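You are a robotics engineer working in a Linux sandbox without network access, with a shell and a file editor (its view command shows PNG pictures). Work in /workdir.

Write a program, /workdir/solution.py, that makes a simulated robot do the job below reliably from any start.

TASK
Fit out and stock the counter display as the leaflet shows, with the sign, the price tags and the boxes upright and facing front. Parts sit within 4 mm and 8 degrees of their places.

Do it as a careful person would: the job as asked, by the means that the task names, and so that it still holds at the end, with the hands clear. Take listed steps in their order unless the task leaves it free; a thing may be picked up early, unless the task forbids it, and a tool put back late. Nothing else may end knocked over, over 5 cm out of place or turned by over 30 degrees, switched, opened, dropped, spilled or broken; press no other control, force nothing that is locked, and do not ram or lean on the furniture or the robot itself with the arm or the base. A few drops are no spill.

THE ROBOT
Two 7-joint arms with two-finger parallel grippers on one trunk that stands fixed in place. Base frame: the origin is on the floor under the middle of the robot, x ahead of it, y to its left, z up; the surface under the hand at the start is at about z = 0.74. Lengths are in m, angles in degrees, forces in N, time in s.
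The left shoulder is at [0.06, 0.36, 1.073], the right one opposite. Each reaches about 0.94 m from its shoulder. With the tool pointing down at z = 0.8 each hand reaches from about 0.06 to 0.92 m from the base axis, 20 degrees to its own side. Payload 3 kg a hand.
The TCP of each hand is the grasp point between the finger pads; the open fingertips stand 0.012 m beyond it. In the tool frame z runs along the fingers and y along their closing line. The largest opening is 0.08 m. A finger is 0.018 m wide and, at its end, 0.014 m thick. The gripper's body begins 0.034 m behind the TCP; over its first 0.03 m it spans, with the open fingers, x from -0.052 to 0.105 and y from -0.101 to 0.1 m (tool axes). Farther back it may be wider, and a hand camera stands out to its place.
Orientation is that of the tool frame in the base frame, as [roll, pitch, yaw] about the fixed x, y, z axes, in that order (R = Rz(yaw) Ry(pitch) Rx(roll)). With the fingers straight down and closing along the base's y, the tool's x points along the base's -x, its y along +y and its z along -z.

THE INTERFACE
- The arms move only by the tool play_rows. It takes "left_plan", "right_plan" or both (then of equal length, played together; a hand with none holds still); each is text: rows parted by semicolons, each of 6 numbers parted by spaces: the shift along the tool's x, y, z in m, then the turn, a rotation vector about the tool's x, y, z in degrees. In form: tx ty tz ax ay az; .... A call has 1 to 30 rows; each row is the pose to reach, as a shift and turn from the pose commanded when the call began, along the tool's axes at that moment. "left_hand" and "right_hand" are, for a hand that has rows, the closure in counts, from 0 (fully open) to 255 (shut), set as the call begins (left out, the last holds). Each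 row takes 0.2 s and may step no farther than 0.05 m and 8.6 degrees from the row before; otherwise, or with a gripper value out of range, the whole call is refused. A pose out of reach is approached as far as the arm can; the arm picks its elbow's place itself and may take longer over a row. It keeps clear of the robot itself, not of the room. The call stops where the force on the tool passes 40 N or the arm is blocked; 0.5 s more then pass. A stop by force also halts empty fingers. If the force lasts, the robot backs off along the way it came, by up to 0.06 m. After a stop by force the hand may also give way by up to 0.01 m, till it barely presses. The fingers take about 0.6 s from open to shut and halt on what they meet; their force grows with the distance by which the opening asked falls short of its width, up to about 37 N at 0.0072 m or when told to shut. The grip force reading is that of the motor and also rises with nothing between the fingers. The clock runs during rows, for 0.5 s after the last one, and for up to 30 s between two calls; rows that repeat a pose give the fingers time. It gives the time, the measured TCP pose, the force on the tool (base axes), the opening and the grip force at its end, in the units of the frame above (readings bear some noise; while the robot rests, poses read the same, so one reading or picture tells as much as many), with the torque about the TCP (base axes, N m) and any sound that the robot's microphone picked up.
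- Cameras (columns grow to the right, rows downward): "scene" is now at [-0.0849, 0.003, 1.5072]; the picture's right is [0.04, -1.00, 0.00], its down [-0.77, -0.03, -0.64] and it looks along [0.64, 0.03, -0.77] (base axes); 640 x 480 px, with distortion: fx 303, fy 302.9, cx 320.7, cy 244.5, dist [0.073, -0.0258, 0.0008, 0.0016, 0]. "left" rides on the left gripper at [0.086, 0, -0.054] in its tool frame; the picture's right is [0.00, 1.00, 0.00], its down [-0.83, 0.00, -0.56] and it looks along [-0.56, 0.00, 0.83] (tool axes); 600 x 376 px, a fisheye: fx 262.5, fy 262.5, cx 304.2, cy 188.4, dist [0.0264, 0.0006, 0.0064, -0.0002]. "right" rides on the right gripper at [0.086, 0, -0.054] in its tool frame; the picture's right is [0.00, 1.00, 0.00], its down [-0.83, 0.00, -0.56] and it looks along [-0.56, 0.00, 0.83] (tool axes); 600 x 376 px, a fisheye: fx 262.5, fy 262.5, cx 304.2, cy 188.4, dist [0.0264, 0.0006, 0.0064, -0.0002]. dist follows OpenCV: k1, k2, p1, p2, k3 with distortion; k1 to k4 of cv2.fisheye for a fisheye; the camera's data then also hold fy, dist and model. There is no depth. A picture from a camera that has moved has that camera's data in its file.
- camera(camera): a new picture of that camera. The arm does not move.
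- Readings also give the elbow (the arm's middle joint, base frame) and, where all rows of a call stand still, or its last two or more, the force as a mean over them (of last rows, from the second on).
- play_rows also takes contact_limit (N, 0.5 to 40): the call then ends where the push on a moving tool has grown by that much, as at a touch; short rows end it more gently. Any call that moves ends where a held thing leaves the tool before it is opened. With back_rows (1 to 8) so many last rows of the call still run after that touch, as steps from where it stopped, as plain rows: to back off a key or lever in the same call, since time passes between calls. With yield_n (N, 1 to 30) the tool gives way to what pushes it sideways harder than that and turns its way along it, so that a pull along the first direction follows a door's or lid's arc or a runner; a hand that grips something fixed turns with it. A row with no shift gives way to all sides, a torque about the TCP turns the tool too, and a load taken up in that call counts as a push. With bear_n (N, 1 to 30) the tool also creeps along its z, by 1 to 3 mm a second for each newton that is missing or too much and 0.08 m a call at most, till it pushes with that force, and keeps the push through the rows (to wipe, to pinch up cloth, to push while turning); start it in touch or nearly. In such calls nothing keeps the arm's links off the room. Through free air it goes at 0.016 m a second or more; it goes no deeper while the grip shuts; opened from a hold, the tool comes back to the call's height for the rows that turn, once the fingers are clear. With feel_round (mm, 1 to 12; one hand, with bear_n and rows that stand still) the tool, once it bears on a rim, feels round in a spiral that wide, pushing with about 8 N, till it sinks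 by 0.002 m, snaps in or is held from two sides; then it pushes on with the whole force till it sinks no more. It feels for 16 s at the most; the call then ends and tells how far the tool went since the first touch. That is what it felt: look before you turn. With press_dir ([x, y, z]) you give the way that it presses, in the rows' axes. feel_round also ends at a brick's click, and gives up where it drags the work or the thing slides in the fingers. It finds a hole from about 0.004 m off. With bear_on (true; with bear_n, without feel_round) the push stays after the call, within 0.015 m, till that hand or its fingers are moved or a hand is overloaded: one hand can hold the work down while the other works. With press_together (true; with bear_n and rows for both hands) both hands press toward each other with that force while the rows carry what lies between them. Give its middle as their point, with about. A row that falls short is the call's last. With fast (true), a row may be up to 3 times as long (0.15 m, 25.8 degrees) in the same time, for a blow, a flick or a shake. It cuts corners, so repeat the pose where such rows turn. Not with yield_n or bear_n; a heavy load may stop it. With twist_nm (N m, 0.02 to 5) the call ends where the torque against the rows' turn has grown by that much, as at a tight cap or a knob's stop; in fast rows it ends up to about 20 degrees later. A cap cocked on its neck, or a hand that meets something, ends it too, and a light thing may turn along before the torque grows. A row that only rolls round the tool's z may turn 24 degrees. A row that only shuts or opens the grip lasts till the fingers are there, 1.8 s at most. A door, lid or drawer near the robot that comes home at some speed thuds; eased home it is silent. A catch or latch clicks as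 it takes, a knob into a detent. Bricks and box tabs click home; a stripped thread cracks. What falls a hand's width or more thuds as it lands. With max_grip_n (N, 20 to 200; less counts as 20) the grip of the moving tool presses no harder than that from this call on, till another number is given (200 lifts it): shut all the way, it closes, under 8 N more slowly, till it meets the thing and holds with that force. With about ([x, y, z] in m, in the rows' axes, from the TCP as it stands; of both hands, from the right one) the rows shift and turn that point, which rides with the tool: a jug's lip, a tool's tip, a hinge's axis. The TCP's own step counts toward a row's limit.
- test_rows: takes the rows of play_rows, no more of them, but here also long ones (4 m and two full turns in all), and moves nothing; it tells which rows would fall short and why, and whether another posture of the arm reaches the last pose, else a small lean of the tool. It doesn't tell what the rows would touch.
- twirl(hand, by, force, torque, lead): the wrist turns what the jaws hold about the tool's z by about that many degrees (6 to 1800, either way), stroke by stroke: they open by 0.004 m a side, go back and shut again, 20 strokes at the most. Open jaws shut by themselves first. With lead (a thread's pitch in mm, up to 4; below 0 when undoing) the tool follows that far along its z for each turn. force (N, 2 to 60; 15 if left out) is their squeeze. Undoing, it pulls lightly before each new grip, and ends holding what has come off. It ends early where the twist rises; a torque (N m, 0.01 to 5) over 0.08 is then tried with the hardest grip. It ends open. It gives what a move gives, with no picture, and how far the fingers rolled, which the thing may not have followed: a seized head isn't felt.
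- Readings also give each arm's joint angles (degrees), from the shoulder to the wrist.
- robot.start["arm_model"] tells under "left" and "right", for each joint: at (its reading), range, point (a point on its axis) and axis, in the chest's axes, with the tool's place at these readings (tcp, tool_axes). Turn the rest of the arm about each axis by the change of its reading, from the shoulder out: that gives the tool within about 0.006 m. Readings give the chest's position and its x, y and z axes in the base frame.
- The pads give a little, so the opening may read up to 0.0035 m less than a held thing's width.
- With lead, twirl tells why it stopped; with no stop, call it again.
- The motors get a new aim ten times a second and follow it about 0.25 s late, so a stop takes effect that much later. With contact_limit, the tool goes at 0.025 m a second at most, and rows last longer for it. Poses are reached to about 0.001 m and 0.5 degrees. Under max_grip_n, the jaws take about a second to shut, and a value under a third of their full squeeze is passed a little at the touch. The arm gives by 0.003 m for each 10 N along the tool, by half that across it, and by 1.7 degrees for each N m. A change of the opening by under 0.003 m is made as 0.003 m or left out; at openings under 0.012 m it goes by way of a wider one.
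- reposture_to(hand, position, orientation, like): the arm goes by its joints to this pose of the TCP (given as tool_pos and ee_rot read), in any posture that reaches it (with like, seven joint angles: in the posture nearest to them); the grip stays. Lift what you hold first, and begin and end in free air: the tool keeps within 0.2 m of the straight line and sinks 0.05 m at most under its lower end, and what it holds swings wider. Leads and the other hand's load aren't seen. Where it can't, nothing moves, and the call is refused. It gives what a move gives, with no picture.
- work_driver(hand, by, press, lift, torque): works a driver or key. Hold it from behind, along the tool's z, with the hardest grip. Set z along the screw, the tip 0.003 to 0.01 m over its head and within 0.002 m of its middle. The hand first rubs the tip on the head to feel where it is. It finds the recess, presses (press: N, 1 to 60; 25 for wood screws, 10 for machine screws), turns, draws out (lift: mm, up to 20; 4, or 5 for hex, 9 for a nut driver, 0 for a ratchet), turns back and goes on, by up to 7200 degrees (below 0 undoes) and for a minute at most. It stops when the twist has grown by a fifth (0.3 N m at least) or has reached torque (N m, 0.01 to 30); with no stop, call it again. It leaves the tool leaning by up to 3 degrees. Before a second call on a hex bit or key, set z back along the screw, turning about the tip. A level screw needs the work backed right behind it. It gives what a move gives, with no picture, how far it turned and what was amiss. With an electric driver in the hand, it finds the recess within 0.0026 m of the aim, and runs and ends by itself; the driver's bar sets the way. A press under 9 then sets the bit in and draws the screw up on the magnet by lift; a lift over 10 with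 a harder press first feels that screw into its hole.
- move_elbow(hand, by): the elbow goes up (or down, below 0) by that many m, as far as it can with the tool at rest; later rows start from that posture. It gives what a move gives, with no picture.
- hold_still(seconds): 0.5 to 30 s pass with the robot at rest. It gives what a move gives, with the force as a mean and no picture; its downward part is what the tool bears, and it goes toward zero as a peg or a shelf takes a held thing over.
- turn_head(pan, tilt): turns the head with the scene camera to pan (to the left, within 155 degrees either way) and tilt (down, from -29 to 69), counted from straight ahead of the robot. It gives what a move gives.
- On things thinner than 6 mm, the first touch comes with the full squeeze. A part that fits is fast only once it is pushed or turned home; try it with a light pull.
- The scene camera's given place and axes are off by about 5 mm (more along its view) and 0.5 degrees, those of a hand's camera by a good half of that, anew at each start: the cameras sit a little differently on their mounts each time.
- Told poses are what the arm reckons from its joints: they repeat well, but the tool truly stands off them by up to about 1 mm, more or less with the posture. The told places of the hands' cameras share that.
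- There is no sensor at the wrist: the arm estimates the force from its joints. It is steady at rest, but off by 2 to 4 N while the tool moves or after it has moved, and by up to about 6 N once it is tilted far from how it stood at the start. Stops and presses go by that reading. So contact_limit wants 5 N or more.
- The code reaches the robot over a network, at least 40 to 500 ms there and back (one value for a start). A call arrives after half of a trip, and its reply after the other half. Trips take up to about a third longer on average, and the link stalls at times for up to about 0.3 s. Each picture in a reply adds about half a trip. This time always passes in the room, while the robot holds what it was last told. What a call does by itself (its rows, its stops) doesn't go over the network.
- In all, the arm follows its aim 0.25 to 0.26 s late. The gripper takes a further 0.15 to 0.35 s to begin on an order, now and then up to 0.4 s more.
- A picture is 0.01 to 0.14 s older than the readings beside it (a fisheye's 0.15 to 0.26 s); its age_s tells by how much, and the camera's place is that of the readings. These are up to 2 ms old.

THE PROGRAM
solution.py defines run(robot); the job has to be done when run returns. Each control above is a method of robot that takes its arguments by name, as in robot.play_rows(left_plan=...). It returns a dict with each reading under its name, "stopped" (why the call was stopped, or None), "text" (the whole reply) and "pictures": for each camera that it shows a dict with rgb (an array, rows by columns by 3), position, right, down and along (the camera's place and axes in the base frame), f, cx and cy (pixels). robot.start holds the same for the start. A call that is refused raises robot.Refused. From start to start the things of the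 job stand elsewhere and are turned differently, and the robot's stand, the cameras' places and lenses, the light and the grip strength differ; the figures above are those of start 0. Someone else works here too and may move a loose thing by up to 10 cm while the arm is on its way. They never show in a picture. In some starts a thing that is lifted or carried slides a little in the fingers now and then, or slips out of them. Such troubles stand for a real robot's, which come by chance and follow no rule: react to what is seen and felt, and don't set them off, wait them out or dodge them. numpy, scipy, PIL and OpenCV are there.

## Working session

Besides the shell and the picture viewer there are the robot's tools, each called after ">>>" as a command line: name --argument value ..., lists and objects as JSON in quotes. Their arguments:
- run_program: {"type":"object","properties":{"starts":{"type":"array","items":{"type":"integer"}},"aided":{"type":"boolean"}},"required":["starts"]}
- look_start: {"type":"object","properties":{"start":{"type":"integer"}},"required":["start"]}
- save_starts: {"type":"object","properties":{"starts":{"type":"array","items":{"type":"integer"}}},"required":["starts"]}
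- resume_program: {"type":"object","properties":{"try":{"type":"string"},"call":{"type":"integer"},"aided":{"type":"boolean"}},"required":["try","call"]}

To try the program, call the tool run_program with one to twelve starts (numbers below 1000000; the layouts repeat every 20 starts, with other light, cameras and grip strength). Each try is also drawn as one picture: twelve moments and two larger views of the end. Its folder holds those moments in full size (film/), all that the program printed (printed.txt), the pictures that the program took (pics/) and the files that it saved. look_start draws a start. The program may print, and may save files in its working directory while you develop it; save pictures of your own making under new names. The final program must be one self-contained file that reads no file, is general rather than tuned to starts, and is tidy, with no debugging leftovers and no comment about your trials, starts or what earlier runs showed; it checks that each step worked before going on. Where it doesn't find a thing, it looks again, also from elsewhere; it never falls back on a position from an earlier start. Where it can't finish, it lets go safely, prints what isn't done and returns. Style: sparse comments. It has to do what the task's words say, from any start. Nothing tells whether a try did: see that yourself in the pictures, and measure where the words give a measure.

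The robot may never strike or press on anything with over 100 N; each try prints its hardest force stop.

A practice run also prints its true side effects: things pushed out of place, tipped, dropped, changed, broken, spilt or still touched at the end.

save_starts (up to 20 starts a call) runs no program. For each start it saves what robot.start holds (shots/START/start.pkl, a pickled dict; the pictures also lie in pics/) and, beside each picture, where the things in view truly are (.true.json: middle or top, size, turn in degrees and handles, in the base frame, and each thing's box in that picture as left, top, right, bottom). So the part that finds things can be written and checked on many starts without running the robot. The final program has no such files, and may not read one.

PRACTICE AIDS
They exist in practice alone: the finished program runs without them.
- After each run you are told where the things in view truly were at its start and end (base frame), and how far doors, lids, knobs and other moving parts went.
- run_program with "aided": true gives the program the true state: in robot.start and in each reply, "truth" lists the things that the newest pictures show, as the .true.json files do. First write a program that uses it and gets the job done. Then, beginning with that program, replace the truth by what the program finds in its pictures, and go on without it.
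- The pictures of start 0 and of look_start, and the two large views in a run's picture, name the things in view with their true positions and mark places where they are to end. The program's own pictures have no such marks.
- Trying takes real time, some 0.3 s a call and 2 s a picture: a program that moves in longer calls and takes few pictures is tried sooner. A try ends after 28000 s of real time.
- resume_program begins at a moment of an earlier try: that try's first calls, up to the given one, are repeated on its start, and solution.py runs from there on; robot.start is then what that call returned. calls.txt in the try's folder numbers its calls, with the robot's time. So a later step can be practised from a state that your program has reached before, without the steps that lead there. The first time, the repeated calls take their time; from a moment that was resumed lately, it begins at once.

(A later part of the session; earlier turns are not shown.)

```bash
cd /workdir; cat src/p5_room.py src/p6_job.py
```

```text
# ---------------------------------------------------------------- what is where

PARK = {'left': shift(0.32, 0.62, 1.15) @ DOWN, 'right': shift(0.32, -0.62, 1.15) @ DOWN}
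TABLE_TOP = block(0, 2000, -1500, 1500, 700, 748)
RASTER = grid((400, 680), (0, 250, -250, 500, -500), [TABLE / MM + 30])
GROUPS = ((RED,), (GREEN,), (SILVER,), (BOX,), (SIGN, DIVIDER, *TAGS.values()))


def rim_points(thing):
    a, b, c = np.array(thing.kind.half) / MM
    return apply(thing.pose, grid(np.linspace(-a, a, 5), both([b + 1]), [12 if thing.kind.form == 'roll' else c + 1]))


def overlap(a, b):
    return clearance(a.pose[None], [Solid(np.eye(4), np.array(a.kind.half) * [0.9, 0.6, 0.6])], [b.solid])[0] < 0


class Room:
    """What is known of the things on the table, and the ways to find out more."""

    def __init__(self, body, kit):
        self.body, self.kit = body, kit
        self.display, self.fixtures, self.things = None, [TABLE_TOP], []

    def obstacles(self, but=None):
        display = [] if self.display is None else placed(self.display, DISPLAY)
        return self.fixtures + display + [t.solid for t in self.things if t is not but]

    def blockers(self, thing):
        return self.obstacles(thing) + (holder(thing) if thing.kind.form == 'plate' else [])

    def missing(self, kind):
        return self.kit.count(kind) - sum(t.kind == kind for t in self.things)

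    def on_display(self, thing):
        return (abs(apply(inv(self.display), thing.pose[:3, 3]))[:2] < BASE[0].half[:2]).all()

    def park(self, hand):
        if differ(self.body.tool(hand), PARK[hand], 20, 10):
            self.body.travel(hand, PARK[hand], self.obstacles())
            self.body.untwist(hand)

    def go(self, hand, pose):
        self.park(HANDS[1 - HANDS.index(hand)])
        self.body.travel(hand, pose, self.obstacles())

    def overviews(self):
        """Pictures of the table from the head, with the hands out of the way."""
        for pan in (0, 25, -25):
            for hand in HANDS:
                self.park(hand)
            self.body.call('turn_head', pan=pan, tilt=50)
            yield self.body.look('scene')

    def look_at(self, centre, points, distance, hands=HANDS, yaw=0, asides=(0,), shun=None):
        body = self.body
        choices = [(cost + 2 * norm(centre - body.arms[hand].points[0]), hand, pose) for hand in hands
                   for cost, pose in body.vantages(hand, centre, points, distance, yaw, asides, self.obstacles(), shun)]
        if not choices:
            raise Setback('there is no place to look from')
        _, hand, pose = min(choices, key=lambda c: c[0])
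        self.go(hand, pose)
        body.untwist(hand)
        if body.opening(hand) < OPEN - 4 * MM:
            body.grip(hand, OPEN)
        return body.look(hand)

    def look_closely(self, thing, hand, yaw, shun=None):
        """A picture of one thing from above and, unless it is a roll, a little from its front."""
        front = np.sign((turn('z', yaw) @ DOWN)[:3, 1] @ thing.pose[:3, 1]) or 1
        asides = {'plate': (0.4, -0.4), 'box': (0.5, -0.5), 'roll': (0, 0.3, -0.3)}[thing.kind.form]
        top = raised(thing.pose, thing.kind.half[2] * 0.7)[:3, 3]
        distance = 0.155 + 0.7 * thing.kind.half[0]
        return self.look_at(top, rim_points(thing), distance, [hand], yaw, [a * front for a in asides], shun)

    def survey(self):
        scene = next(self.overviews())
        for _, pose in spot_leaflet(scene)[:1]:
            self.fixtures += placed(pose, [LEAFLET._replace(half=LEAFLET.half + 0.015)])
        for kind in (SIGN, DIVIDER, BOX, SILVER, RED, GREEN):
            self.things += self.glimpse(scene, kind)[:self.missing(kind)]
        self.find_display(scene)
        for kinds in GROUPS:
            rough = [t for t in self.things if t.kind in kinds]
            if rough:
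                centre = np.mean([t.pose[:3, 3] for t in rough], 0) - np.array([0.03, 0, 0.02]) * (SIGN in kinds)
                view = self.look_at(centre, np.concatenate([rim_points(t) for t in rough]), 0.33)
                self.things = [t for t in self.things if t not in rough]
                for kind in kinds:
                    self.detect(view, kind, centre, 0.28)
        dev('survey', self)  #DEV
        for kind in sum(GROUPS[::-1], ()):
            while self.missing(kind) and self.search(kind):
                pass

    def find_display(self, *scenes):
        """Measures the display, and with it the hand cameras; what stands on it moves along with it."""
        riders = [] if self.display is None else [(t, inv(self.display) @ t.pose) for t in self.things if self.on_display(t)]
        points = grid((-220, -110, 0, 110, 220), (-150, 0, 150), [120])

        def assume(pose):
            self.display = pose
            for thing, seat in riders:
                thing.pose = pose @ seat

        for scene in chain(scenes, self.overviews()):
            for _, rough in spot_display(scene)[:2]:
                assume(rough)
                views = [self.look_at(apply(rough, (0, 0, 0.05)), apply(rough, points), 0.31, [hand], side * yaw)
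                         for hand, side in zip(HANDS, (1, -1)) for yaw in (20, -45, -110)]
                for _, pose in spot_display(views[1], rough)[:1]:
                    assume(pose)
                fit, mounts = calibrate(views, self.display, [t.solid for t in self.things])
                dev('calibrated', self, fit)  #DEV
                if fit.support > 0.5:
                    assume(fit.pose)
                    self.body.mounts = mounts
                    self.body.whites = {h: np.median([v.white for v in views if v.hand == h], 0) for h in HANDS}
                    return
        raise Setback('the display was not found')

    def glimpse(self, scene, kind):
        """Rough places of things of this kind that aren't known yet."""
        found = [Thing(kind, pose) for _, pose in spot(scene, kind, (0.55, 0, footing(kind)), 0.8, 4 * MM)]
        return [t for t in found if not any(other.kind == kind and overlap(t, other) for other in self.things)]

    def detect(self, view, kind, centre, extent):
        """Adds the missing things of this kind that the picture shows; tells whether there were any."""
        found, before = [], len(self.things)
        for score, pose in spot(view, kind, (*centre[:2], footing(kind)), extent, 2 * MM):
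            thing = Thing(kind, pose)
            fit = fit_thing([view], thing, self.blockers(thing), spread(10, 10, 0.3, 0, 0, 5))
            if fit.support > 0.55 and fit.count > 15:
                away = fit.pose[0, 1 if kind.form == 'plate' else 0] > 0
                found.append((score * fit.support, Thing(kind, fit.pose @ turn('z', 0 if away else 180))))
        for _, thing in sorted(found, key=lambda f: -f[0]):
            if self.missing(kind) and not any(overlap(thing, other) for other in self.things):
                self.things.append(thing)
        return len(self.things) > before

    def scan(self, kind, centre):
        with suppress(Setback):
            view = self.look_at(centre, centre + grid((-100, 0, 100), (-100, 0, 100), [40]), 0.3)
            dev('note', self, 'scan', kind.name, str(centre.round(2)))  #DEV
            return self.detect(view, kind, centre, 0.28)
        return False

    def search(self, kind, clues=()):
        """Looks from one place after another for a missing thing; tells whether it turned up."""
        glimpses = (t.pose[:3, 3] for scene in self.overviews() for t in self.glimpse(scene, kind)[:2])
        return any(self.scan(kind, centre) for centre in chain(clues, glimpses, RASTER))

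    def recover(self, thing, last_seen):
        self.things.remove(thing)
        self.search(thing.kind, [np.r_[last_seen[:2, 3], footing(thing.kind)]])

    def confirm(self, thing, hand, yaw):
        """Corrects a thing's pose by a close look, or by two where one leaves doubt; tells whether it is there."""
        views, least = [self.look_closely(thing, hand, yaw)], 0.42 if thing.kind.form == 'roll' else 0.55
        fit = fit_thing(views, thing, self.blockers(thing), spread(4, 4, 0.5, 0, 0.5, 3))
        dev('measure', self, views[0], thing, fit)  #DEV
        if fit.support < least + 0.15 or fit.ends < 0.5 or differ(thing.pose, fit.pose, 2.8, 3):
            views.append(self.look_closely(thing, hand, yaw, views[0].eye))
            fit = refit(views, thing, self.blockers(thing), spread(6, 6, 2, 0, 2, 4))
            dev('again', self, views[1], thing, fit)  #DEV
        if fit.support < least or fit.ends < 0.4:
            self.recover(thing, thing.pose)
            return False
        thing.pose = fit.pose
        if thing.kind.form != 'roll' and thing.kind != DIVIDER:
            if any(faces_backward(view, thing, self.blockers(thing)) for view in views):
                dev('note', self, 'BACKWARD')  #DEV
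                if thing.kind != BOX:  #DEV
                    thing.pose = thing.pose @ turn('z', 180)
        return True


# ---------------------------------------------------------------- the job

class Carry:
    """One thing, from the fingers' closing on it till they let go."""

    def __init__(self, room, grasp):
        self.room, self.body, self.grasp = room, room.body, grasp
        self.hand, self.thing, self.kind = grasp.hand, grasp.thing, grasp.thing.kind
        self.clear = lift_height(self.kind) + 8 * MM
        self.body.grip(self.hand, 0)
        self.grip = inv(self.thing.pose) @ self.body.tool(self.hand)
        self.grip[1, 3] = grasp.pick[1, 3]
        self.first_grip, self.first_view = self.grip, self.body.look(self.hand)
        dev('gripped', room, self.first_view, self.thing, self.grip)  #DEV

    @property
    def held(self):
        return self.body.opening(self.hand) > 0.8 * self.kind.half[1]

    @property
    def pose(self):
        return self.body.tool(self.hand) @ inv(self.grip)

    def watch(self):
        """Takes a picture and notes how the thing now sits in the fingers."""
        if not self.held:
            raise Setback('the fingers are empty')
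        view = self.body.look(self.hand)
        if self.kind.form == 'plate':
            self.grip = fit_held_plate(view, self.kind, self.grip, spread(4, 1, 0.7, 0.3, 0.7, 0.3))
        else:
            move, match = slide(self.first_view, view, self.kind, self.first_grip)
            dev('slide', self.room, move, match)  #DEV
            if match > 0.6 and differ(np.eye(4), move, 1.5, 1.5):
                self.grip = self.first_grip @ inv(move)
        dev('watch', self.room, view, self.thing, self.grip)  #DEV
        return view

    def lift(self):
        if not self.held or abs(self.body.opening(self.hand) - 2 * self.kind.half[1]) > 8 * MM:
            raise Setback('the fingers missed it')
        self.body.line(self.hand, raised(self.body.tool(self.hand), self.clear))
        self.watch()

    def hover(self, target, height):
        tool = raised(target @ self.grip, height)
        if differ(self.body.tool(self.hand), tool, 20, 10):
            load = self.thing.solid._replace(pose=inv(self.grip))
            self.body.travel(self.hand, tool, self.room.obstacles(self.thing), load)
        self.body.settle(self.hand, tool)

    def sight(self, target):
        """The target as it lies on the display in a new picture."""
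        view, room = self.watch(), self.room
        ends = apply(target, np.outer((-1, 1), [self.kind.half[0], 0, 0]) - [0, 0, self.kind.half[2]])
        blockers = [t.solid for t in room.things if t is not self.thing]
        blockers.append(Solid(self.pose, np.array(self.kind.half) + 2 * MM))
        fit = fit_display(view, room.display, blockers, ends[(ends @ view.tool[:3, 0]).argmax()])
        dev('sight', room, fit)  #DEV
        if fit.support < (0.42 if self.kind.form == 'plate' else 0.0):
            raise DisplayMoved('the display is not where it was')
        return fit.pose @ inv(room.display) @ target if self.kind.form == 'plate' else target

    def insert(self, target):
        """Lowers a plate into its slot."""
        rim = self.clear - 20 * MM
        self.hover(target, self.clear)
        aim = self.sight(target)
        for aside in (0, 0, 1.5, -1.5):
            self.hover(aim, rim + 6 * MM)
            aim = self.sight(target)
            self.hover(aim @ shift(y=aside * MM), rim + 6 * MM)
            seat = raised(aim @ shift(y=aside * MM) @ self.grip, -2 * MM)
            for limit in (10, 18):
                short = self.body.feel(self.hand, seat, limit)
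                dev('down', self.room, self.hand, self.thing, short)  #DEV
                if short < 4.5 * MM:
                    break
            if short < rim - 3 * MM:
                return
            self.body.line(self.hand, raised(self.body.tool(self.hand), 8 * MM))
        raise Setback('it does not go into its slot')

    def lay(self, target):
        """Lowers a box or roll onto its seat."""
        heights = [h for h in (80 * MM, 55 * MM) if self.body.reaches(self.hand, raised(target @ self.grip, h))]
        self.hover(target, max(heights + [self.clear]))
        self.sight(target)
        self.body.line(self.hand, raised(target @ self.grip, self.clear))
        self.hover(target, self.clear)
        short = self.body.feel(self.hand, raised(target @ self.grip, -0.5 * MM), 7, 4 * MM)
        dev('down', self.room, self.hand, self.thing, short)  #DEV
        if short > 6 * MM:
            raise Setback('something is in its way')

    def let_go(self, opening):
        self.body.grip(self.hand, opening)
        dev('open', self.room, self.hand, self.thing)  #DEV
        self.body.line(self.hand, withdrawn(self.body.tool(self.hand), self.kind, 35 * MM), stride=0.008)

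    def put_back(self):
        """Returns the thing to where it came from, or else sets it down where it is."""
        if differ(self.pose, self.thing.pose, 2, 10):
            with suppress(Setback):
                self.body.line(self.hand, raised(self.body.tool(self.hand), self.clear))
                self.hover(self.thing.pose, self.clear)
            self.body.feel(self.hand, raised(self.body.tool(self.hand), footing(self.kind) - 2 * MM - self.pose[2, 3]), 12)
        self.let_go(self.grasp.wide)


class DisplayMoved(Setback):
    pass


def withdrawn(tool, kind, distance):
    return tool @ shift(z=-distance) if kind.form == 'roll' else raised(tool, distance)


class Job:
    def __init__(self, robot):
        self.steps, self.done, self.hand = leaflet_steps(), {}, HANDS[0]
        self.body = Body(robot)
        self.room = Room(self.body, [place.kind for place in self.steps])

    def stock(self, kind):
        """The things to choose from; a stray one on the display comes first."""
        things = [t for t in self.room.things if t.kind == kind and t not in self.done.values()]
        return [t for t in things if self.room.on_display(t)] or things

    def plan(self, place):
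        """A grasp and the move's goal: the place, or a free cradle where the other hand can take over."""
        room, arms, kind = self.room, self.body.arms, place.kind
        if not self.stock(kind) and not room.search(kind):
            raise Setback('it was not found')
        things, goal = self.stock(kind), room.display @ place.pose
        grasp = choose_grasp(arms, things, goal, room.obstacles)
        cost = grasp.cost if grasp else RULED_OUT
        if cost > 13 and kind.form != 'plate' and not room.on_display(things[0]):
            for x in (-BAY, BAY):
                stopover = Thing(kind, room.display @ seat_pose(kind, x, LOWER[0] - 31, LOWER[1]))
                if not any(overlap(stopover, other) for other in room.things):
                    first = choose_grasp(arms, things, stopover.pose, room.obstacles)
                    second = first and choose_grasp(arms, [stopover], goal, lambda _: room.obstacles(first.thing))
                    if second and max(first.cost, second.cost) + 3 < cost:
                        return first, stopover.pose
        if not grasp:
            raise Setback('no hand can take it there')
        return grasp, goal

    def approach(self, place):
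        """Brings the open fingers just over a thing for this place, once it is seen to be there."""
        room, body, grasp, doubted = self.room, self.body, None, False
        for _ in range(6):
            if not grasp:
                grasp, goal = self.plan(place)
                dev('grasp', room, place, grasp, goal)  #DEV
            hand, thing, planned = grasp.hand, grasp.thing, grasp.thing.pose
            if not room.confirm(thing, hand, twist(planned @ grasp.pick)) or differ(planned, thing.pose, 6, 4):
                grasp, doubted = None, False
                continue
            above = withdrawn(thing.pose @ grasp.pick, thing.kind, thing.kind.half[2] - grasp.pick[2, 3] + 30 * MM)
            body.grip(hand, grasp.wide)
            room.go(hand, above)
            body.settle(hand, above)
            fit = fit_thing([body.look(hand)], thing, room.blockers(thing), spread(1.5, 2, 0.3, 0, 0, 1), (10, 7, 4, 3, 2))
            dev('near', room, None, thing, fit)  #DEV
            if doubted or (fit.support > 0.42 and fit.ends > 0.3 and not differ(thing.pose, fit.pose, 4, 3)):
                return grasp, goal
            doubted = True
        raise Setback('it is not where it was seen')

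    def move(self, place):
        """Carries a thing to this place, or to a stopover on the way."""
        room, body = self.room, self.body
        grasp, goal = self.approach(place)
        hand, thing = grasp.hand, grasp.thing
        above, tool = body.tool(hand), thing.pose @ grasp.pick
        if body.feel(hand, tool, 7, 4 * MM) > 3 * MM:
            body.line(hand, above)
            raise Setback('the fingers met something')
        body.settle(hand, tool)
        carry, target = Carry(room, grasp), grasp.release @ grasp.grip @ inv(grasp.pick)
        try:
            carry.lift()
            (carry.insert if thing.kind.form == 'plate' else carry.lay)(target)
        except Setback as setback:
            dev('note', room, 'CARRY', str(setback))  #DEV
            body.call('hold_still', seconds=1)
            if carry.held:
                carry.put_back()
            else:
                lost = carry.pose
                carry.let_go(grasp.slack)
                room.recover(thing, lost)
            raise
        thing.pose, self.hand = goal, hand
        carry.let_go(grasp.slack)

    def filled(self, place, tolerance):
        """Looks whether a thing sits well in this place."""
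        room, seat = self.room, self.room.display @ place.pose
        for thing in self.stock(place.kind):
            if overlap(thing, Thing(place.kind, seat)):
                if not room.confirm(thing, self.hand, twist(self.body.tool(self.hand))):
                    raise Setback('it is not where it was put')
                error = abs(offset(seat, thing.pose))
                if error[:3].max() < tolerance and error[3:].max() < 5 * DEG:
                    self.done[place.name] = thing
                    return True
                dev('note', room, 'MISPLACED', fmt(offset(seat, thing.pose) / UN))  #DEV
        return False

    def fulfil(self, place):
        for attempt in range(8):
            try:
                if self.filled(place, (3.2 if attempt < 3 else 4) * MM):
                    return
                self.move(place)
            except Setback as setback:
                print(f'{place.name}: {setback}')
                dev('note', self.room, 'SETBACK', str(setback))  #DEV
                if isinstance(setback, DisplayMoved):
                    self.room.find_display()
        raise Setback(f'gave up on the {place.name}')

    def work(self):
        self.room.survey()
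        for place in self.steps:
            self.fulfil(place)


def run(robot):
    job = Job(robot)
    try:
        job.work()
    except Setback as setback:
        print('Stopping:', setback)
    for hand in HANDS:
        with suppress(Setback):
            job.room.park(hand)
    left = [place.name for place in job.steps if place.name not in job.done]
    print('Not done: ' + '; '.join(left) if left else 'The display is fitted out and stocked.')
```

```bash
cd /workdir; cat dev/hooks.py dev/anom.py dev/lib.py; cat tmp/t11.py; ls runs | tail -30; df -h . | tail -1
```

```text
# ================= dev hooks
import pickle, time, traceback
LOG = open('log.txt', 'w'); REC = []; STATE = {'n': 0, 'truth': None, 'pic': None, 'calls': 0}
NAMES = {'sign': 'header sign', 'divider': 'shelf divider', 'box': 'mini cling film box', 'silver roll': 'mini cling film roll', 'red roll': 'snack bag roll'}
def log(*a): LOG.write(' '.join(str(x) for x in a) + '\n'); LOG.flush()
def fmt(v, d=1): return '[' + ' '.join('%.*f' % (d, x) for x in v) + ']'
UN = np.array([MM] * 3 + [DEG] * 3)
def vs_truth(kind, pose):
    name = NAMES.get(kind.name, kind.name.replace(' tag', ' price tag'))
    c = [t for t in STATE['truth'] or [] if t['name'] == name]
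    if not c: return ''
    t = min(c, key=lambda t: norm(np.array(t['centre']) - pose[:3, 3])); e = apply(inv(level(pose)), t['centre']) / MM
    if norm(e) > 130: return ''
    return 'true%s y%.0f t%s' % (fmt(e), (t['yaw'] - heading(pose) + 90) % 180 - 90, t['tilt'])
class Spy:
    def __init__(s, r): s.r = r; s.start = r.start; s.Refused = r.Refused; STATE['truth'] = r.start.get('truth')
    def __getattr__(s, name):
        f = getattr(s.r, name)
        def call(**kw):
            STATE['calls'] += 1
            try: r = f(**kw)
            except s.r.Refused as e: log('REFUSED', name, e); raise
            if r.get('truth'): STATE['truth'] = r['truth']
            if name == 'camera':
                STATE['n'] += 1; p = dict(r['pictures'][kw['camera']]); ok, png = cv2.imencode('.png', p.pop('rgb')); p['png'] = png
                p['state'] = {k: v for k, v in {**(REC[-1][3] if REC else s.start), **r}.items() if k not in ('pictures', 'text', 'arm_model')}; p['camera'] = kw['camera']
                pickle.dump(p, open('p%03d.pkl' % STATE['n'], 'wb'))
            elif name != 'test_rows':
                h = kw.get('hand') or ('left' if 'left_plan' in kw else 'right')
                REC.append((STATE['calls'], name, {k: v for k, v in kw.items()}, {k: v for k, v in r.items() if k != 'pictures'}))
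                if name not in ('play_rows', 'turn_head'): log('   #%d' % STATE['calls'], name, h, r.get(h + '_joint angles'))
                if r['stopped'] and 'contact_limit' not in kw: log('   #%d STOP' % STATE['calls'], r['stopped'][:250])
                extra = [l for l in r['text'].split('\n') if 'sound' in l.lower() or 'heard' in l.lower()]
                if extra: log('   #%d' % STATE['calls'], extra)
            return r
        return call
EV = []
def dev(what, room, *a):
    b = room.body; n = STATE['n']; ev = dict(what=what, pic=n, call=STATE['calls'], mounts=dict(b.mounts), whites=dict(b.whites), display=room.display,
        things=[(t.kind.name, t.pose.copy()) for t in room.things], truth=STATE['truth'])
    for x in a:
        if isinstance(x, Thing): ev['kind'] = x.kind.name; ev['pose'] = x.pose.copy(); ev['index'] = room.things.index(x) if x in room.things else None
        elif isinstance(x, Fit): ev['fit'] = tuple(x)
        elif isinstance(x, np.ndarray) and x.shape == (4, 4): ev['grip'] = x.copy()
    if what == 'measure' and room.on_display(a[1]): what = ev['what'] = 'post'
    elif what == 'measure': what = ev['what'] = 'pre'
    EV.append(ev); pre = '  %s p%d #%d' % (what, n, STATE['calls'])
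    if what == 'calibrated':
        t = [t for t in STATE['truth'] or [] if t['name'] == 'counter display']
        log(pre, '%.2f' % a[0].support, fmt(a[0].pose[:3, 3] / MM), '%.1f' % heading(a[0].pose), t and (t[0]['centre'], t[0]['yaw']))
    elif what == 'survey': log(pre, len(room.things), '; '.join(t.kind.name[:3] + vs_truth(t.kind, t.pose)[4:-3] for t in room.things))
    elif what == 'grasp':
        g = a[1]; z = g.grip[:3, 2]; ev['grasp'] = tuple(g._replace(thing=room.things.index(g.thing))); ev['place'] = a[0].name
        log('%s: %s c%.1f s%.0f cam%+d ln%.0f rl%.0f rel%s t=%.0f' % (a[0].name, g.hand[0], g.cost, g.grip[0, 3] / MM, np.sign(g.grip[0, 0]), np.arcsin(z[0]) / DEG, np.arctan2(z[1], -z[2]) / DEG, fmt(offset(room.display @ a[0].pose, g.release)[1:3] / MM, 0), b.reading['t']))
    elif what in ('pre', 'post', 'again', 'near'):
        v, t, f = a; log(pre, 'sup%.2f' % f.support, fmt(offset(t.pose, f.pose) / UN), 'e%.2f' % f.ends, vs_truth(t.kind, f.pose))
    elif what in ('gripped', 'watch'):
        v, t, g = a[:3]; h = v.hand; T = b.tool(h) @ inv(g)
        if what == 'gripped': STATE['g0'] = g.copy()
        log(pre, 'op%.1f' % (b.opening(h) / MM), 'F' + fmt(b.reading[h + '_ft_force']), vs_truth(t.kind, T), 'd' + fmt(offset(inv(STATE['g0']), inv(g)) / UN))
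    elif what == 'slide': log(pre, 'm%.2f' % a[1], fmt((offset(np.eye(4), a[0]) / UN)[[0, 2, 4]]))
    elif what == 'sight': log(pre, 'sup%.2f/%d' % (a[0].support, a[0].count), fmt((offset(room.display, a[0].pose) / UN)[[0, 1, 2, 5]]))
    elif what == 'down': log(pre, 'short%.1f' % (a[2] / MM), 'F' + fmt(b.reading[a[0] + '_ft_force']), (b.reading['stopped'] or '')[:30], 'q' + fmt(b.reading[a[0] + '_joint angles'], 0))
    elif what == 'note': log(pre, *[x for x in a if isinstance(x, (str, int, float))])
_run = run
def run(robot):
    t0 = time.time()
    try: _run(Spy(robot))
    except Exception: log(traceback.format_exc()); print(traceback.format_exc()[-600:])
    pickle.dump((EV, REC), open('ev.pkl', 'wb')); log('real %.0f s cpu %.0f' % (time.time() - t0, time.process_time()))
import sys,re,glob
import numpy as np
def vec(s): return np.array([float(x) for x in s.split()])
for run in sorted(sum([glob.glob('/workdir/runs/'+a) for a in sys.argv[1:]],[])):
    print('==',run.split('/')[-1]); head=''
    for l in open(run+'/log.txt'):
        l=l.rstrip(); bad=False
        if not l.startswith(' '):
            if re.match(r'[a-z ,]+: [lr] c',l): head=l; continue
            bad=True
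        if 'reposture' in l and 'REFUSED' not in l: continue
        w=l.split()[0] if l.split() else ''
        m=re.search(r'true\[([^\]]*)\] y(\S+) t(\S+)',l)
        if m and w in('pre','post','gripped','watch'):
            e=vec(m.group(1))
            if norm:=np.linalg.norm(e):
                if 'roll' in head: bad|= (abs(e[0])>4 or abs(e[1])>2 or abs(e[2])>2) and norm<25
                else: bad|=abs(e).max()>2.1 or abs(float(m.group(2)))>1 or float(m.group(3))>1
        if w in('pre','post'):
            m=re.search(r'sup(\S+) \[([^\]]*)\]',l); e=vec(m.group(2))
            bad|=float(m.group(1))<0.62 or abs(e[:3]).max()>(5 if w=='pre' else 3.3) or abs(e[3:]).max()>2.5
        if w=='again': bad=True
        if w=='near':
            m=re.search(r'sup(\S+) \[([^\]]*)\] e(\S+)',l); e=vec(m.group(2)); bad|=float(m.group(1))<0.42 or float(m.group(3))<0.3 or np.linalg.norm(e[:3])>4
        if w=='slide':
            m=re.search(r' m(\S+) \[([^\]]*)\]',l); bad|=abs(vec(m.group(2))).max()>3 and float(m.group(1))>0.6
        if w=='watch': bad|=abs(vec(re.search(r' d\[([^\]]*)\]',l).group(1))).max()>3.5
        if w=='sight': bad|=float(re.search(r'sup([\d.]+)',l).group(1))<0.4
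        if w=='down': bad|=float(re.search(r'short(\S+)',l).group(1))>4.5
        if w in('note',) or 'STOP' in l or 'REFUSED' in l or w.startswith('#'): bad=True
        if bad:
            if head: print(head); head=''
            print(l[:170])
import sys,pickle,glob,time
for f in sorted(glob.glob('/workdir/src/p*.py')): exec(compile(open(f).read(),f,'exec'))
np.set_printoptions(precision=2,suppress=True,linewidth=170)
def load(f): return pickle.load(open(f,'rb'))
def tpose(t): return shift(*t['centre'])@turn('z',t['yaw'])
def tool_of(st,h): return frame(st[h+'_tool_pos'],Rotation.from_euler('xyz',st[h+'_ee_rot'],degrees=True).as_matrix())
def hand_of(name): return 'right' if name in('red','green','dr0','dr1','dr2','rackr') else 'left'
def dview(n,name,mounts=None):
    p=load(f'/workdir/data/{n}/{name}.pkl')
    if name=='scene': return View(p)
    h=hand_of(name); return View(p,mounts[h] if mounts else np.eye(4),None,h,p['state'][h+'_opening'])
KN={'header sign':SIGN,'shelf divider':DIVIDER,'mini cling film box':BOX,'mini cling film roll':SILVER,'snack bag roll':RED,**{c+' price tag':k for c,k in TAGS.items()}}
def truth(n): return load(f'/workdir/data/{n}/start.pkl')['truth']
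def tdisp(TT):
    t=[t for t in TT if t['name']=='counter display'][0]; T=tpose(t); T[2,3]=TABLE; return T
def draw(v,solids,blockers=(),sc=2,creases=True,flip=True,col=(0,0,255),im=None):
    if im is None:
        im=(np.clip(v.rgb*(0.6+0.4*v.usable[...,None])*190,0,255)).astype(np.uint8)[:,:,::-1]
        im=cv2.resize(im,None,fx=sc,fy=sc,interpolation=cv2.INTER_CUBIC)
    for s in solids:
        P=outline(s,v.eye,creases)[0]
        if len(P):
            for u in (v.project(P[~hidden(P,v.eye,blockers)])+0.5)*sc-0.5:
                if abs(u).max()<5000: cv2.circle(im,(int(round(u[0])),int(round(u[1]))),1,col,-1)
    return np.ascontiguousarray(im[::-1,::-1]) if flip and v.fisheye else im
def tile(ims,cols,out='/workdir/tmp/a.png'):
    h=max(i.shape[0] for i in ims);w=max(i.shape[1] for i in ims)
    M=np.zeros(((len(ims)+cols-1)//cols*h,cols*w,3),np.uint8)
    for k,i in enumerate(ims): M[k//cols*h:k//cols*h+i.shape[0],k%cols*w:k%cols*w+i.shape[1]]=i
    cv2.imwrite(out,M)
def crop(v,solids,P,w=60,h=40,sc=5,more=()):
    im=draw(v,solids,sc=sc,flip=False); im=draw(v,more,sc=sc,flip=False,col=(0,255,0),im=im); u=v.project(np.array([P]))[0]*sc
    im=np.pad(im,((900,900),(900,900),(0,0))); x,y=int(u[0])+900,int(u[1])+900
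    return np.ascontiguousarray(im[y-h*sc:y+h*sc,x-w*sc:x+w*sc][::-1,::-1])
def rview(run,n,ev=None):
    p=load(f'{run}/p{n:03d}.pkl'); p['rgb']=cv2.imdecode(p['png'],1); h=p['camera']
    if h=='scene': return View(p)
    st=p['state']
    if h+'_tool_pos' not in st: st=[r for r in load(f'{run}/ev.pkl')[1] if r[0]<=ev['call']][-1][3]
    return View(p,ev['mounts'][h] if ev else np.eye(4),ev['whites'].get(h) if ev else None,h,st[h+'_opening'])
KINDS={k.name:k for k in [DIVIDER,SIGN,BOX,GREEN,RED,SILVER,*TAGS.values()]}
def evs(run): return load(f'{run}/ev.pkl')[0]
NAMES = {'sign': 'header sign', 'divider': 'shelf divider', 'box': 'mini cling film box', 'silver roll': 'mini cling film roll', 'red roll': 'snack bag roll'}
def true_of(e,pose,lim=0.02):
    name=NAMES.get(e['kind'],e['kind'].replace(' tag',' price tag'))
    c=[t for t in e['truth'] or [] if t['name']==name and norm(np.array(t['centre'])-pose[:3,3])<lim]
    return c[0] if c else None
def world(e,skip=True):
    ths=[Thing(KINDS[k],p) for i,(k,p) in enumerate(e['things']) if not(skip and i==e.get('index'))]
    return placed(e['display'],DISPLAY)+[t.solid for t in ths]
RUNS=sorted(glob.glob('/workdir/runs/01[01]_*'))
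import os
def rawview(run,n,mounts,whites,R,call):
    p=load(f"{run}/p{n:03d}.pkl"); p['rgb']=cv2.imdecode(p['png'],1); h=p['camera']; st=p['state']
    if h=='scene': return View(p)
    if h+'_tool_pos' not in st: st=[r for r in R if r[0]<=call][-1][3]
    v=View(p,mounts[h],whites.get(h),h,st[h+'_opening']); v.reading=tool_of(st,h); return v
def recal(run,E,R):
    if not os.path.exists(run+'/recal.pkl'):
        e=E[0]; vs=[rawview(run,n,{h:np.eye(4) for h in HANDS},e['whites'],R,3) for n in range(2,8)]
        f,m=calibrate(vs,e['fit'][0],[Thing(KINDS[k],p).solid for k,p in e['things']]); pickle.dump((f.pose,m),open(run+'/recal.pkl','wb'))
    return load(run+'/recal.pkl')
def each(whats,form=None,runs=None):
    for run in runs or RUNS:
        E,R=load(run+'/ev.pkl'); old=run.split('/')[-1]<'012'
        if old: disp,mounts=recal(run,E,R)
        for e in E:
            if e['what'] in whats and (form is None or KINDS[e['kind']].form in form):
                if old: e['mounts'],e['display']=mounts,disp
                e['run']=run; e['R']=R; e['E']=E
                yield e,rawview(run,e['pic'],e['mounts'],e['whites'],R,e['call'])
exec(open('/workdir/dev/lib.py').read())
W=load('tmp/worlds.pkl'); KK={k.name:k for k in KN.values()}; KK[GREEN.name]=GREEN
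thr=float(sys.argv[1])
for n in map(int,sys.argv[2:]):
    D,th,L=W[n]; things=[Thing(KK[k],T) for k,T in th]; st=load(f'data/{n}/start.pkl'); chains={h:Arm(st,h) for h in('left','right')}; done=[]
    T0=time.time(); steps=leaflet_steps()
    others=lambda x:placed(D,DISPLAY)+[t.solid for t in things+done if t is not x]+[block(0,2000,-1000,1000,700,748)]
    def show(name,g):
        t=g.thing; z=g.grip[:3,2]; tool=g.release@g.grip; o=others(t); q=chains[g.hand].solve(np.array([t.pose@g.pick,tool]))[0]/DEG; r=offset(goal,g.release)/MM
        if g.cost>thr: print('%2d %-18s %s c%4.1f s%3.0f cam%+d ln%3.0f rl%3.0f dr%2.0f,%2.0f sl%4.1f f%4.1f b%4.1f elb %3.0f %3.0f j7 %4.0f %4.0f'%(n,name,g.hand[0],g.cost,g.grip[0,3]/MM,np.sign(g.grip[0,0]),np.arcsin(z[0])/DEG,np.arctan2(z[1],-z[2])/DEG,r[2],r[1],g.slack/MM,clearance(tool[None],fingers(g.slack),o)[0]/MM,clearance(tool[None],PALM+WRIST,o)[0]/MM,*q[:,3],*q[:,6]))
    for pl in steps:
        mine=[t for t in things if t.kind==pl.kind]; goal=D@pl.pose
        g=choose_grasp(chains,mine,goal,others); t=g.thing if g else mine[0]
        if g: show(pl.name,g)
        if not g or g.cost>14:
            goal=D@[p for p in steps if p.name=='silver roll, front'][0].pose
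            g=choose_grasp(chains,mine,goal,others)
            if g and pl.kind.form=='roll':
                show('  stage',g); t=g.thing; t.pose=goal; goal=D@pl.pose; g=choose_grasp(chains,[t],goal,others)
            if g: show(pl.name,g)
            else: print(n,pl.name,'NONE')
        things.remove(t); done.append(Thing(t.kind,D@pl.pose))
    print(n,'time %.0f'%(time.time()-T0))
008_start24
008_start25
008_start26
008_start27
008_start28
008_start29
008_start30
009_start31
009_start32
009_start33
009_start34
009_start35
009_start36
009_start37
009_start38
009_start39
010_start13
011_start41
011_start42
011_start43
011_start44
011_start45
011_start46
012_start40
012_start47
012_start48
012_start49
012_start54
012_start59
013_start47
/dev/vda        252G  3.1G   79G   4% /
```

```bash
cd /workdir; grep -n -A22 'green roll, top' runs/012_start40/log.txt | head -70; grep -n -A40 '^red tag' runs/012_start48/log.txt | head -60
```

```text
171:green roll, top: r c8.0 s-39 cam-1 ln0 rl24 rel[-9 11] t=958
172-   #527 reposture_to right [-11.6, 17.6, -0.2, 115.9, 0.1, 46.3, -13.7]
173-  pre p107 #528 sup0.96 [-1.5 -0.2 -0.2 0.0 0.1 0.0] e0.97 
174-  near p108 #534 sup0.88 [0.5 0.1 -0.4 -0.0 -0.0 0.0] e0.96 
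175-  gripped p109 #540 op42.9 F[-0.9 -0.7 0.7]  d[0.0 0.0 0.0 0.0 0.0 -0.0]
176-  slide p110 #542 m0.98 [0.1 -0.1 0.1]
177-  watch p110 #542 op42.9 F[0.9 -2.0 -1.9]  d[0.0 0.0 0.0 0.0 0.0 -0.0]
178-  slide p111 #547 m0.77 [-0.3 -0.2 -0.5]
179-  watch p111 #547 op42.9 F[-0.3 0.7 0.2]  d[0.0 0.0 0.0 0.0 0.0 -0.0]
180-  sight p111 #547 sup0.73/296 [1.4 -0.4 -0.4 -0.1]
181-  down p111 #552 short0.8 F[0.0 -0.5 0.0]  q[16 59 16 59 12 54 16]
182-  post p112 #557 sup0.60 [-1.5 -0.4 0.0 0.0 0.3 0.0] e0.44 
183-  again p113 #559 sup0.61 [6.3 0.2 -2.5 -0.0 2.3 0.3] e0.62 
184-  note p113 #559 MISPLACED [6.3 0.2 -2.5 -0.0 2.3 0.3]
185-  note p113 #559 SETBACK no hand can take it there
186-  post p114 #561 sup0.68 [-0.6 -0.1 0.0 0.0 0.2 0.1] e0.64 
187-  note p114 #561 MISPLACED [5.6 0.1 -2.4 0.0 2.4 0.5]
188-  note p114 #561 SETBACK no hand can take it there
189-  post p115 #563 sup0.69 [-0.3 0.0 0.1 0.0 0.0 0.0] e0.72 
190-  note p115 #563 MISPLACED [5.3 0.1 -2.3 0.0 2.5 0.5]
191-  note p115 #563 SETBACK no hand can take it there
192-  post p116 #565 sup0.70 [0.2 0.1 0.1 0.0 0.1 0.0] e0.66 
193-  note p116 #565 MISPLACED [5.5 0.3 -2.2 0.0 2.5 0.5]
86:red tag: r c2.2 s-6 cam+1 ln13 rl0 rel[-0 0] t=563
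87-   #276 reposture_to left [-45.7, -35.4, 0.6, 140.6, 0.0, 74.5, -44.9]
88-REFUSED reposture_to it found no way there; nothing moved
89-  pre p57 #280 sup0.87 [-1.2 -1.7 -0.1 -0.0 -0.1 -0.5] e0.78 true[0.9 1.0 0.1] y0 t0
90-  near p58 #286 sup1.00 [0.7 0.2 -0.0 -0.0 -0.0 0.3] e1.00 true[0.2 0.8 0.1] y-0 t0
91-  gripped p59 #292 op2.5 F[0.8 -1.4 -0.8] true[0.9 0.1 0.2] y0 t0 d[0.0 0.0 0.0 -0.0 -0.0 0.0]
92-  watch p60 #294 op2.2 F[-1.3 -2.0 -0.7] true[0.1 0.2 -9.7] y-0 t6 d[-0.8 0.0 -0.2 0.1 0.0 0.2]
93-  watch p61 #300 op2.2 F[-0.1 1.3 -1.9] true[-0.1 -2.1 -15.0] y-0 t8 d[-1.1 0.2 -0.3 0.1 0.0 0.1]
94-  sight p61 #300 sup0.54/247 [-1.4 2.6 -1.0 -0.1]
95-  watch p62 #304 op2.2 F[6.2 0.2 19.2] true[-6.9 -1.4 -16.5] y0 t12 d[3.1 -0.2 0.7 0.1 -0.1 0.2]
96-  sight p62 #304 sup0.73/350 [-1.1 2.2 -1.4 -0.2]
97-   #307 STOP stopped in row 3 (right hand): the force on the tool passed its limit at 41 N (the readings are from after the stop); the commanded pose is now the measured one
98-  note p62 #307 CARRY stopped in row 3 (right hand): the force on the tool passed its limit at 41 N (the readings are from after the stop); the commanded pose is now the measured one
99-   #308 hold_still right [3.9, 68.9, 35.9, 59.0, -50.2, 54.3, -126.7]
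100-  note p62 #317 SETBACK stopped in row 3 (right hand): the force on the tool passed its limit at 41 N (the readings are from after the stop); the commanded pose is now the measured one
101:red tag: r c2.3 s-6 cam+1 ln13 rl0 rel[-0 0] t=654
102-REFUSED reposture_to it found no way there; nothing moved
103-  pre p63 #321 sup0.27 [0.3 -1.7 -0.0 -0.0 0.0 1.7] e0.29 true[-4.4 2.8 8.1] y-2 t15
104-   #323 reposture_to right [60.8, 50.3, 1.1, 67.4, -0.7, 62.5, -27.1]
105-  again p64 #324 sup0.81 [-5.0 0.5 5.7 -0.0 12.1 -0.3] e0.82 true[0.9 0.4 2.4] y0 t15
106:red tag: r c2.3 s-6 cam+1 ln13 rl0 rel[-0 0] t=667
107-REFUSED reposture_to it found no way there; nothing moved
108-  pre p65 #327 sup0.93 [-0.1 0.2 0.0 -0.0 0.3 -0.8] e0.88 true[1.0 0.3 2.3] y1 t15
109-  near p66 #333 sup1.00 [-0.9 -0.7 0.0 0.0 0.0 0.7] e1.00 true[1.8 0.9 2.1] y0 t15
110-  gripped p67 #339 op2.5 F[-1.0 -0.9 -0.8] true[1.0 0.4 2.4] y0 t15 d[-0.0 -0.0 0.0 0.0 -0.0 -0.0]
111-  watch p68 #341 op2.5 F[-1.4 -0.2 -3.1] true[2.5 1.1 1.9] y-0 t15 d[-1.6 0.1 -0.3 0.1 0.0 0.2]
112-  watch p69 #347 op2.5 F[1.4 0.4 -3.7] true[2.8 -1.9 3.0] y-0 t2 d[-1.7 0.3 -0.4 0.2 0.0 0.2]
113-  sight p69 #347 sup0.63/282 [-1.6 2.2 -0.8 -0.0]
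114-  watch p70 #351 op2.5 F[0.1 0.8 -2.3] true[2.5 -1.9 3.0] y-0 t2 d[-1.9 0.2 -0.4 0.1 0.0 0.2]
115-  sight p70 #351 sup0.61/273 [-1.6 1.6 -1.1 -0.0]
116-  down p70 #355 short1.8 F[-0.2 -0.3 2.4]  q[3 74 41 55 -56 56 -127]
117-   #359 reposture_to right [18.3, 51.2, 0.8, 65.9, -0.6, 63.0, -152.8]
118-  post p71 #361 sup0.96 [-0.5 1.5 -0.1 -0.0 -0.0 -0.1] e0.92 true[1.0 -2.0 0.5] y0 t0
119-box, back: l c1.9 s-47 cam-1 ln0 rl0 rel[0 -0] t=734
120-  pre p72 #365 sup0.95 [0.6 -0.2 -0.3 0.0 0.2 -0.2] e0.98 true[-1.0 0.2 0.0] y1 t0
121-  near p73 #371 sup0.98 [0.4 -0.1 -0.3 0.0 -0.0 0.2] e0.94 true[-1.5 0.2 0.3] y1 t0
122-  gripped p74 #377 op44.8 F[1.7 0.0 0.7] true[-1.0 0.4 -0.1] y1 t0 d[0.0 -0.0 0.0 -0.0 0.0 0.0]
123-  slide p75 #379 m0.99 [0.0 0.0 0.0]
124-  watch p75 #379 op44.8 F[0.7 -0.1 -1.5] true[-0.8 0.7 0.0] y1 t0 d[0.0 -0.0 0.0 -0.0 0.0 0.0]
125-  slide p76 #384 m0.98 [0.0 0.0 0.0]
126-  watch p76 #384 op44.8 F[1.8 0.0 -1.4] true[-0.5 0.5 0.2] y1 t0 d[0.0 -0.0 0.0 -0.0 0.0 0.0]
127-  sight p76 #384 sup0.63/448 [0.8 -0.5 0.2 0.0]
128-  down p76 #389 short2.1 F[1.9 1.1 -0.4] stopped in row 11 (left hand): q[-13 19 25 130 -14 33 15]
129-   #393 reposture_to left [21.5, 14.3, 0.7, 111.7, -0.3, 54.0, 14.5]
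130-  post p77 #395 sup0.96 [0.1 0.9 0.3 -0.0 -0.5 0.2] e0.96 true[-1.1 -0.8 1.1] y-0 t0
131-box, front: l c3.9 s-32 cam-1 ln0 rl0 rel[-0 0] t=806
132-  pre p78 #397 sup0.98 [0.4 -0.1 -0.1 0.0 -0.2 -0.1] e0.93 true[-1.0 0.4 -0.1] y0 t0
133-  near p79 #403 sup0.92 [0.6 0.1 -0.2 0.0 0.0 -0.0] e0.84 true[-1.6 0.3 0.1] y0 t0
134-  gripped p80 #409 op44.8 F[2.2 0.7 -0.6] true[-1.0 -0.0 -0.2] y0 t0 d[0.0 0.0 -0.0 -0.0 0.0 0.0]
135-  slide p81 #411 m0.96 [0.0 0.0 0.0]
136-  watch p81 #411 op44.8 F[1.3 0.1 -1.3] true[-0.3 -0.1 0.0] y0 t0 d[0.0 0.0 -0.0 -0.0 0.0 0.0]
137-  slide p82 #417 m0.90 [-0.1 -0.0 -0.0]
138-  watch p82 #417 op44.8 F[1.0 -0.1 -0.6] true[-0.6 0.3 0.2] y0 t0 d[0.0 0.0 -0.0 -0.0 0.0 0.0]
139-  sight p82 #417 sup0.68/457 [1.3 -0.8 -0.1 -0.0]
140-  down p82 #420 short2.1 F[1.1 0.0 1.6] stopped in row 10 (left hand): q[16 20 3 126 -3 34 13]
141-  post p83 #425 sup0.97 [0.7 0.3 0.3 -0.0 -0.4 -0.6] e0.95 true[-1.1 -0.6 1.0] y1 t0
142-box, top back: l c2.0 s-33 cam-1 ln0 rl0 rel[-0 -0] t=867
143-  pre p84 #427 sup0.96 [-1.5 -0.1 0.1 -0.0 -0.4 -0.1] e1.00 true[1.3 0.2 -0.4] y1 t0
144-  near p85 #433 sup0.88 [-0.6 0.3 -0.2 0.0 -0.0 0.0] e0.45 true[1.9 -0.1 -0.2] y1 t0
145-  gripped p86 #439 op44.8 F[1.7 -0.5 0.6] true[1.3 0.7 -0.5] y1 t0 d[0.0 -0.0 0.0 0.0 -0.0 0.0]
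```

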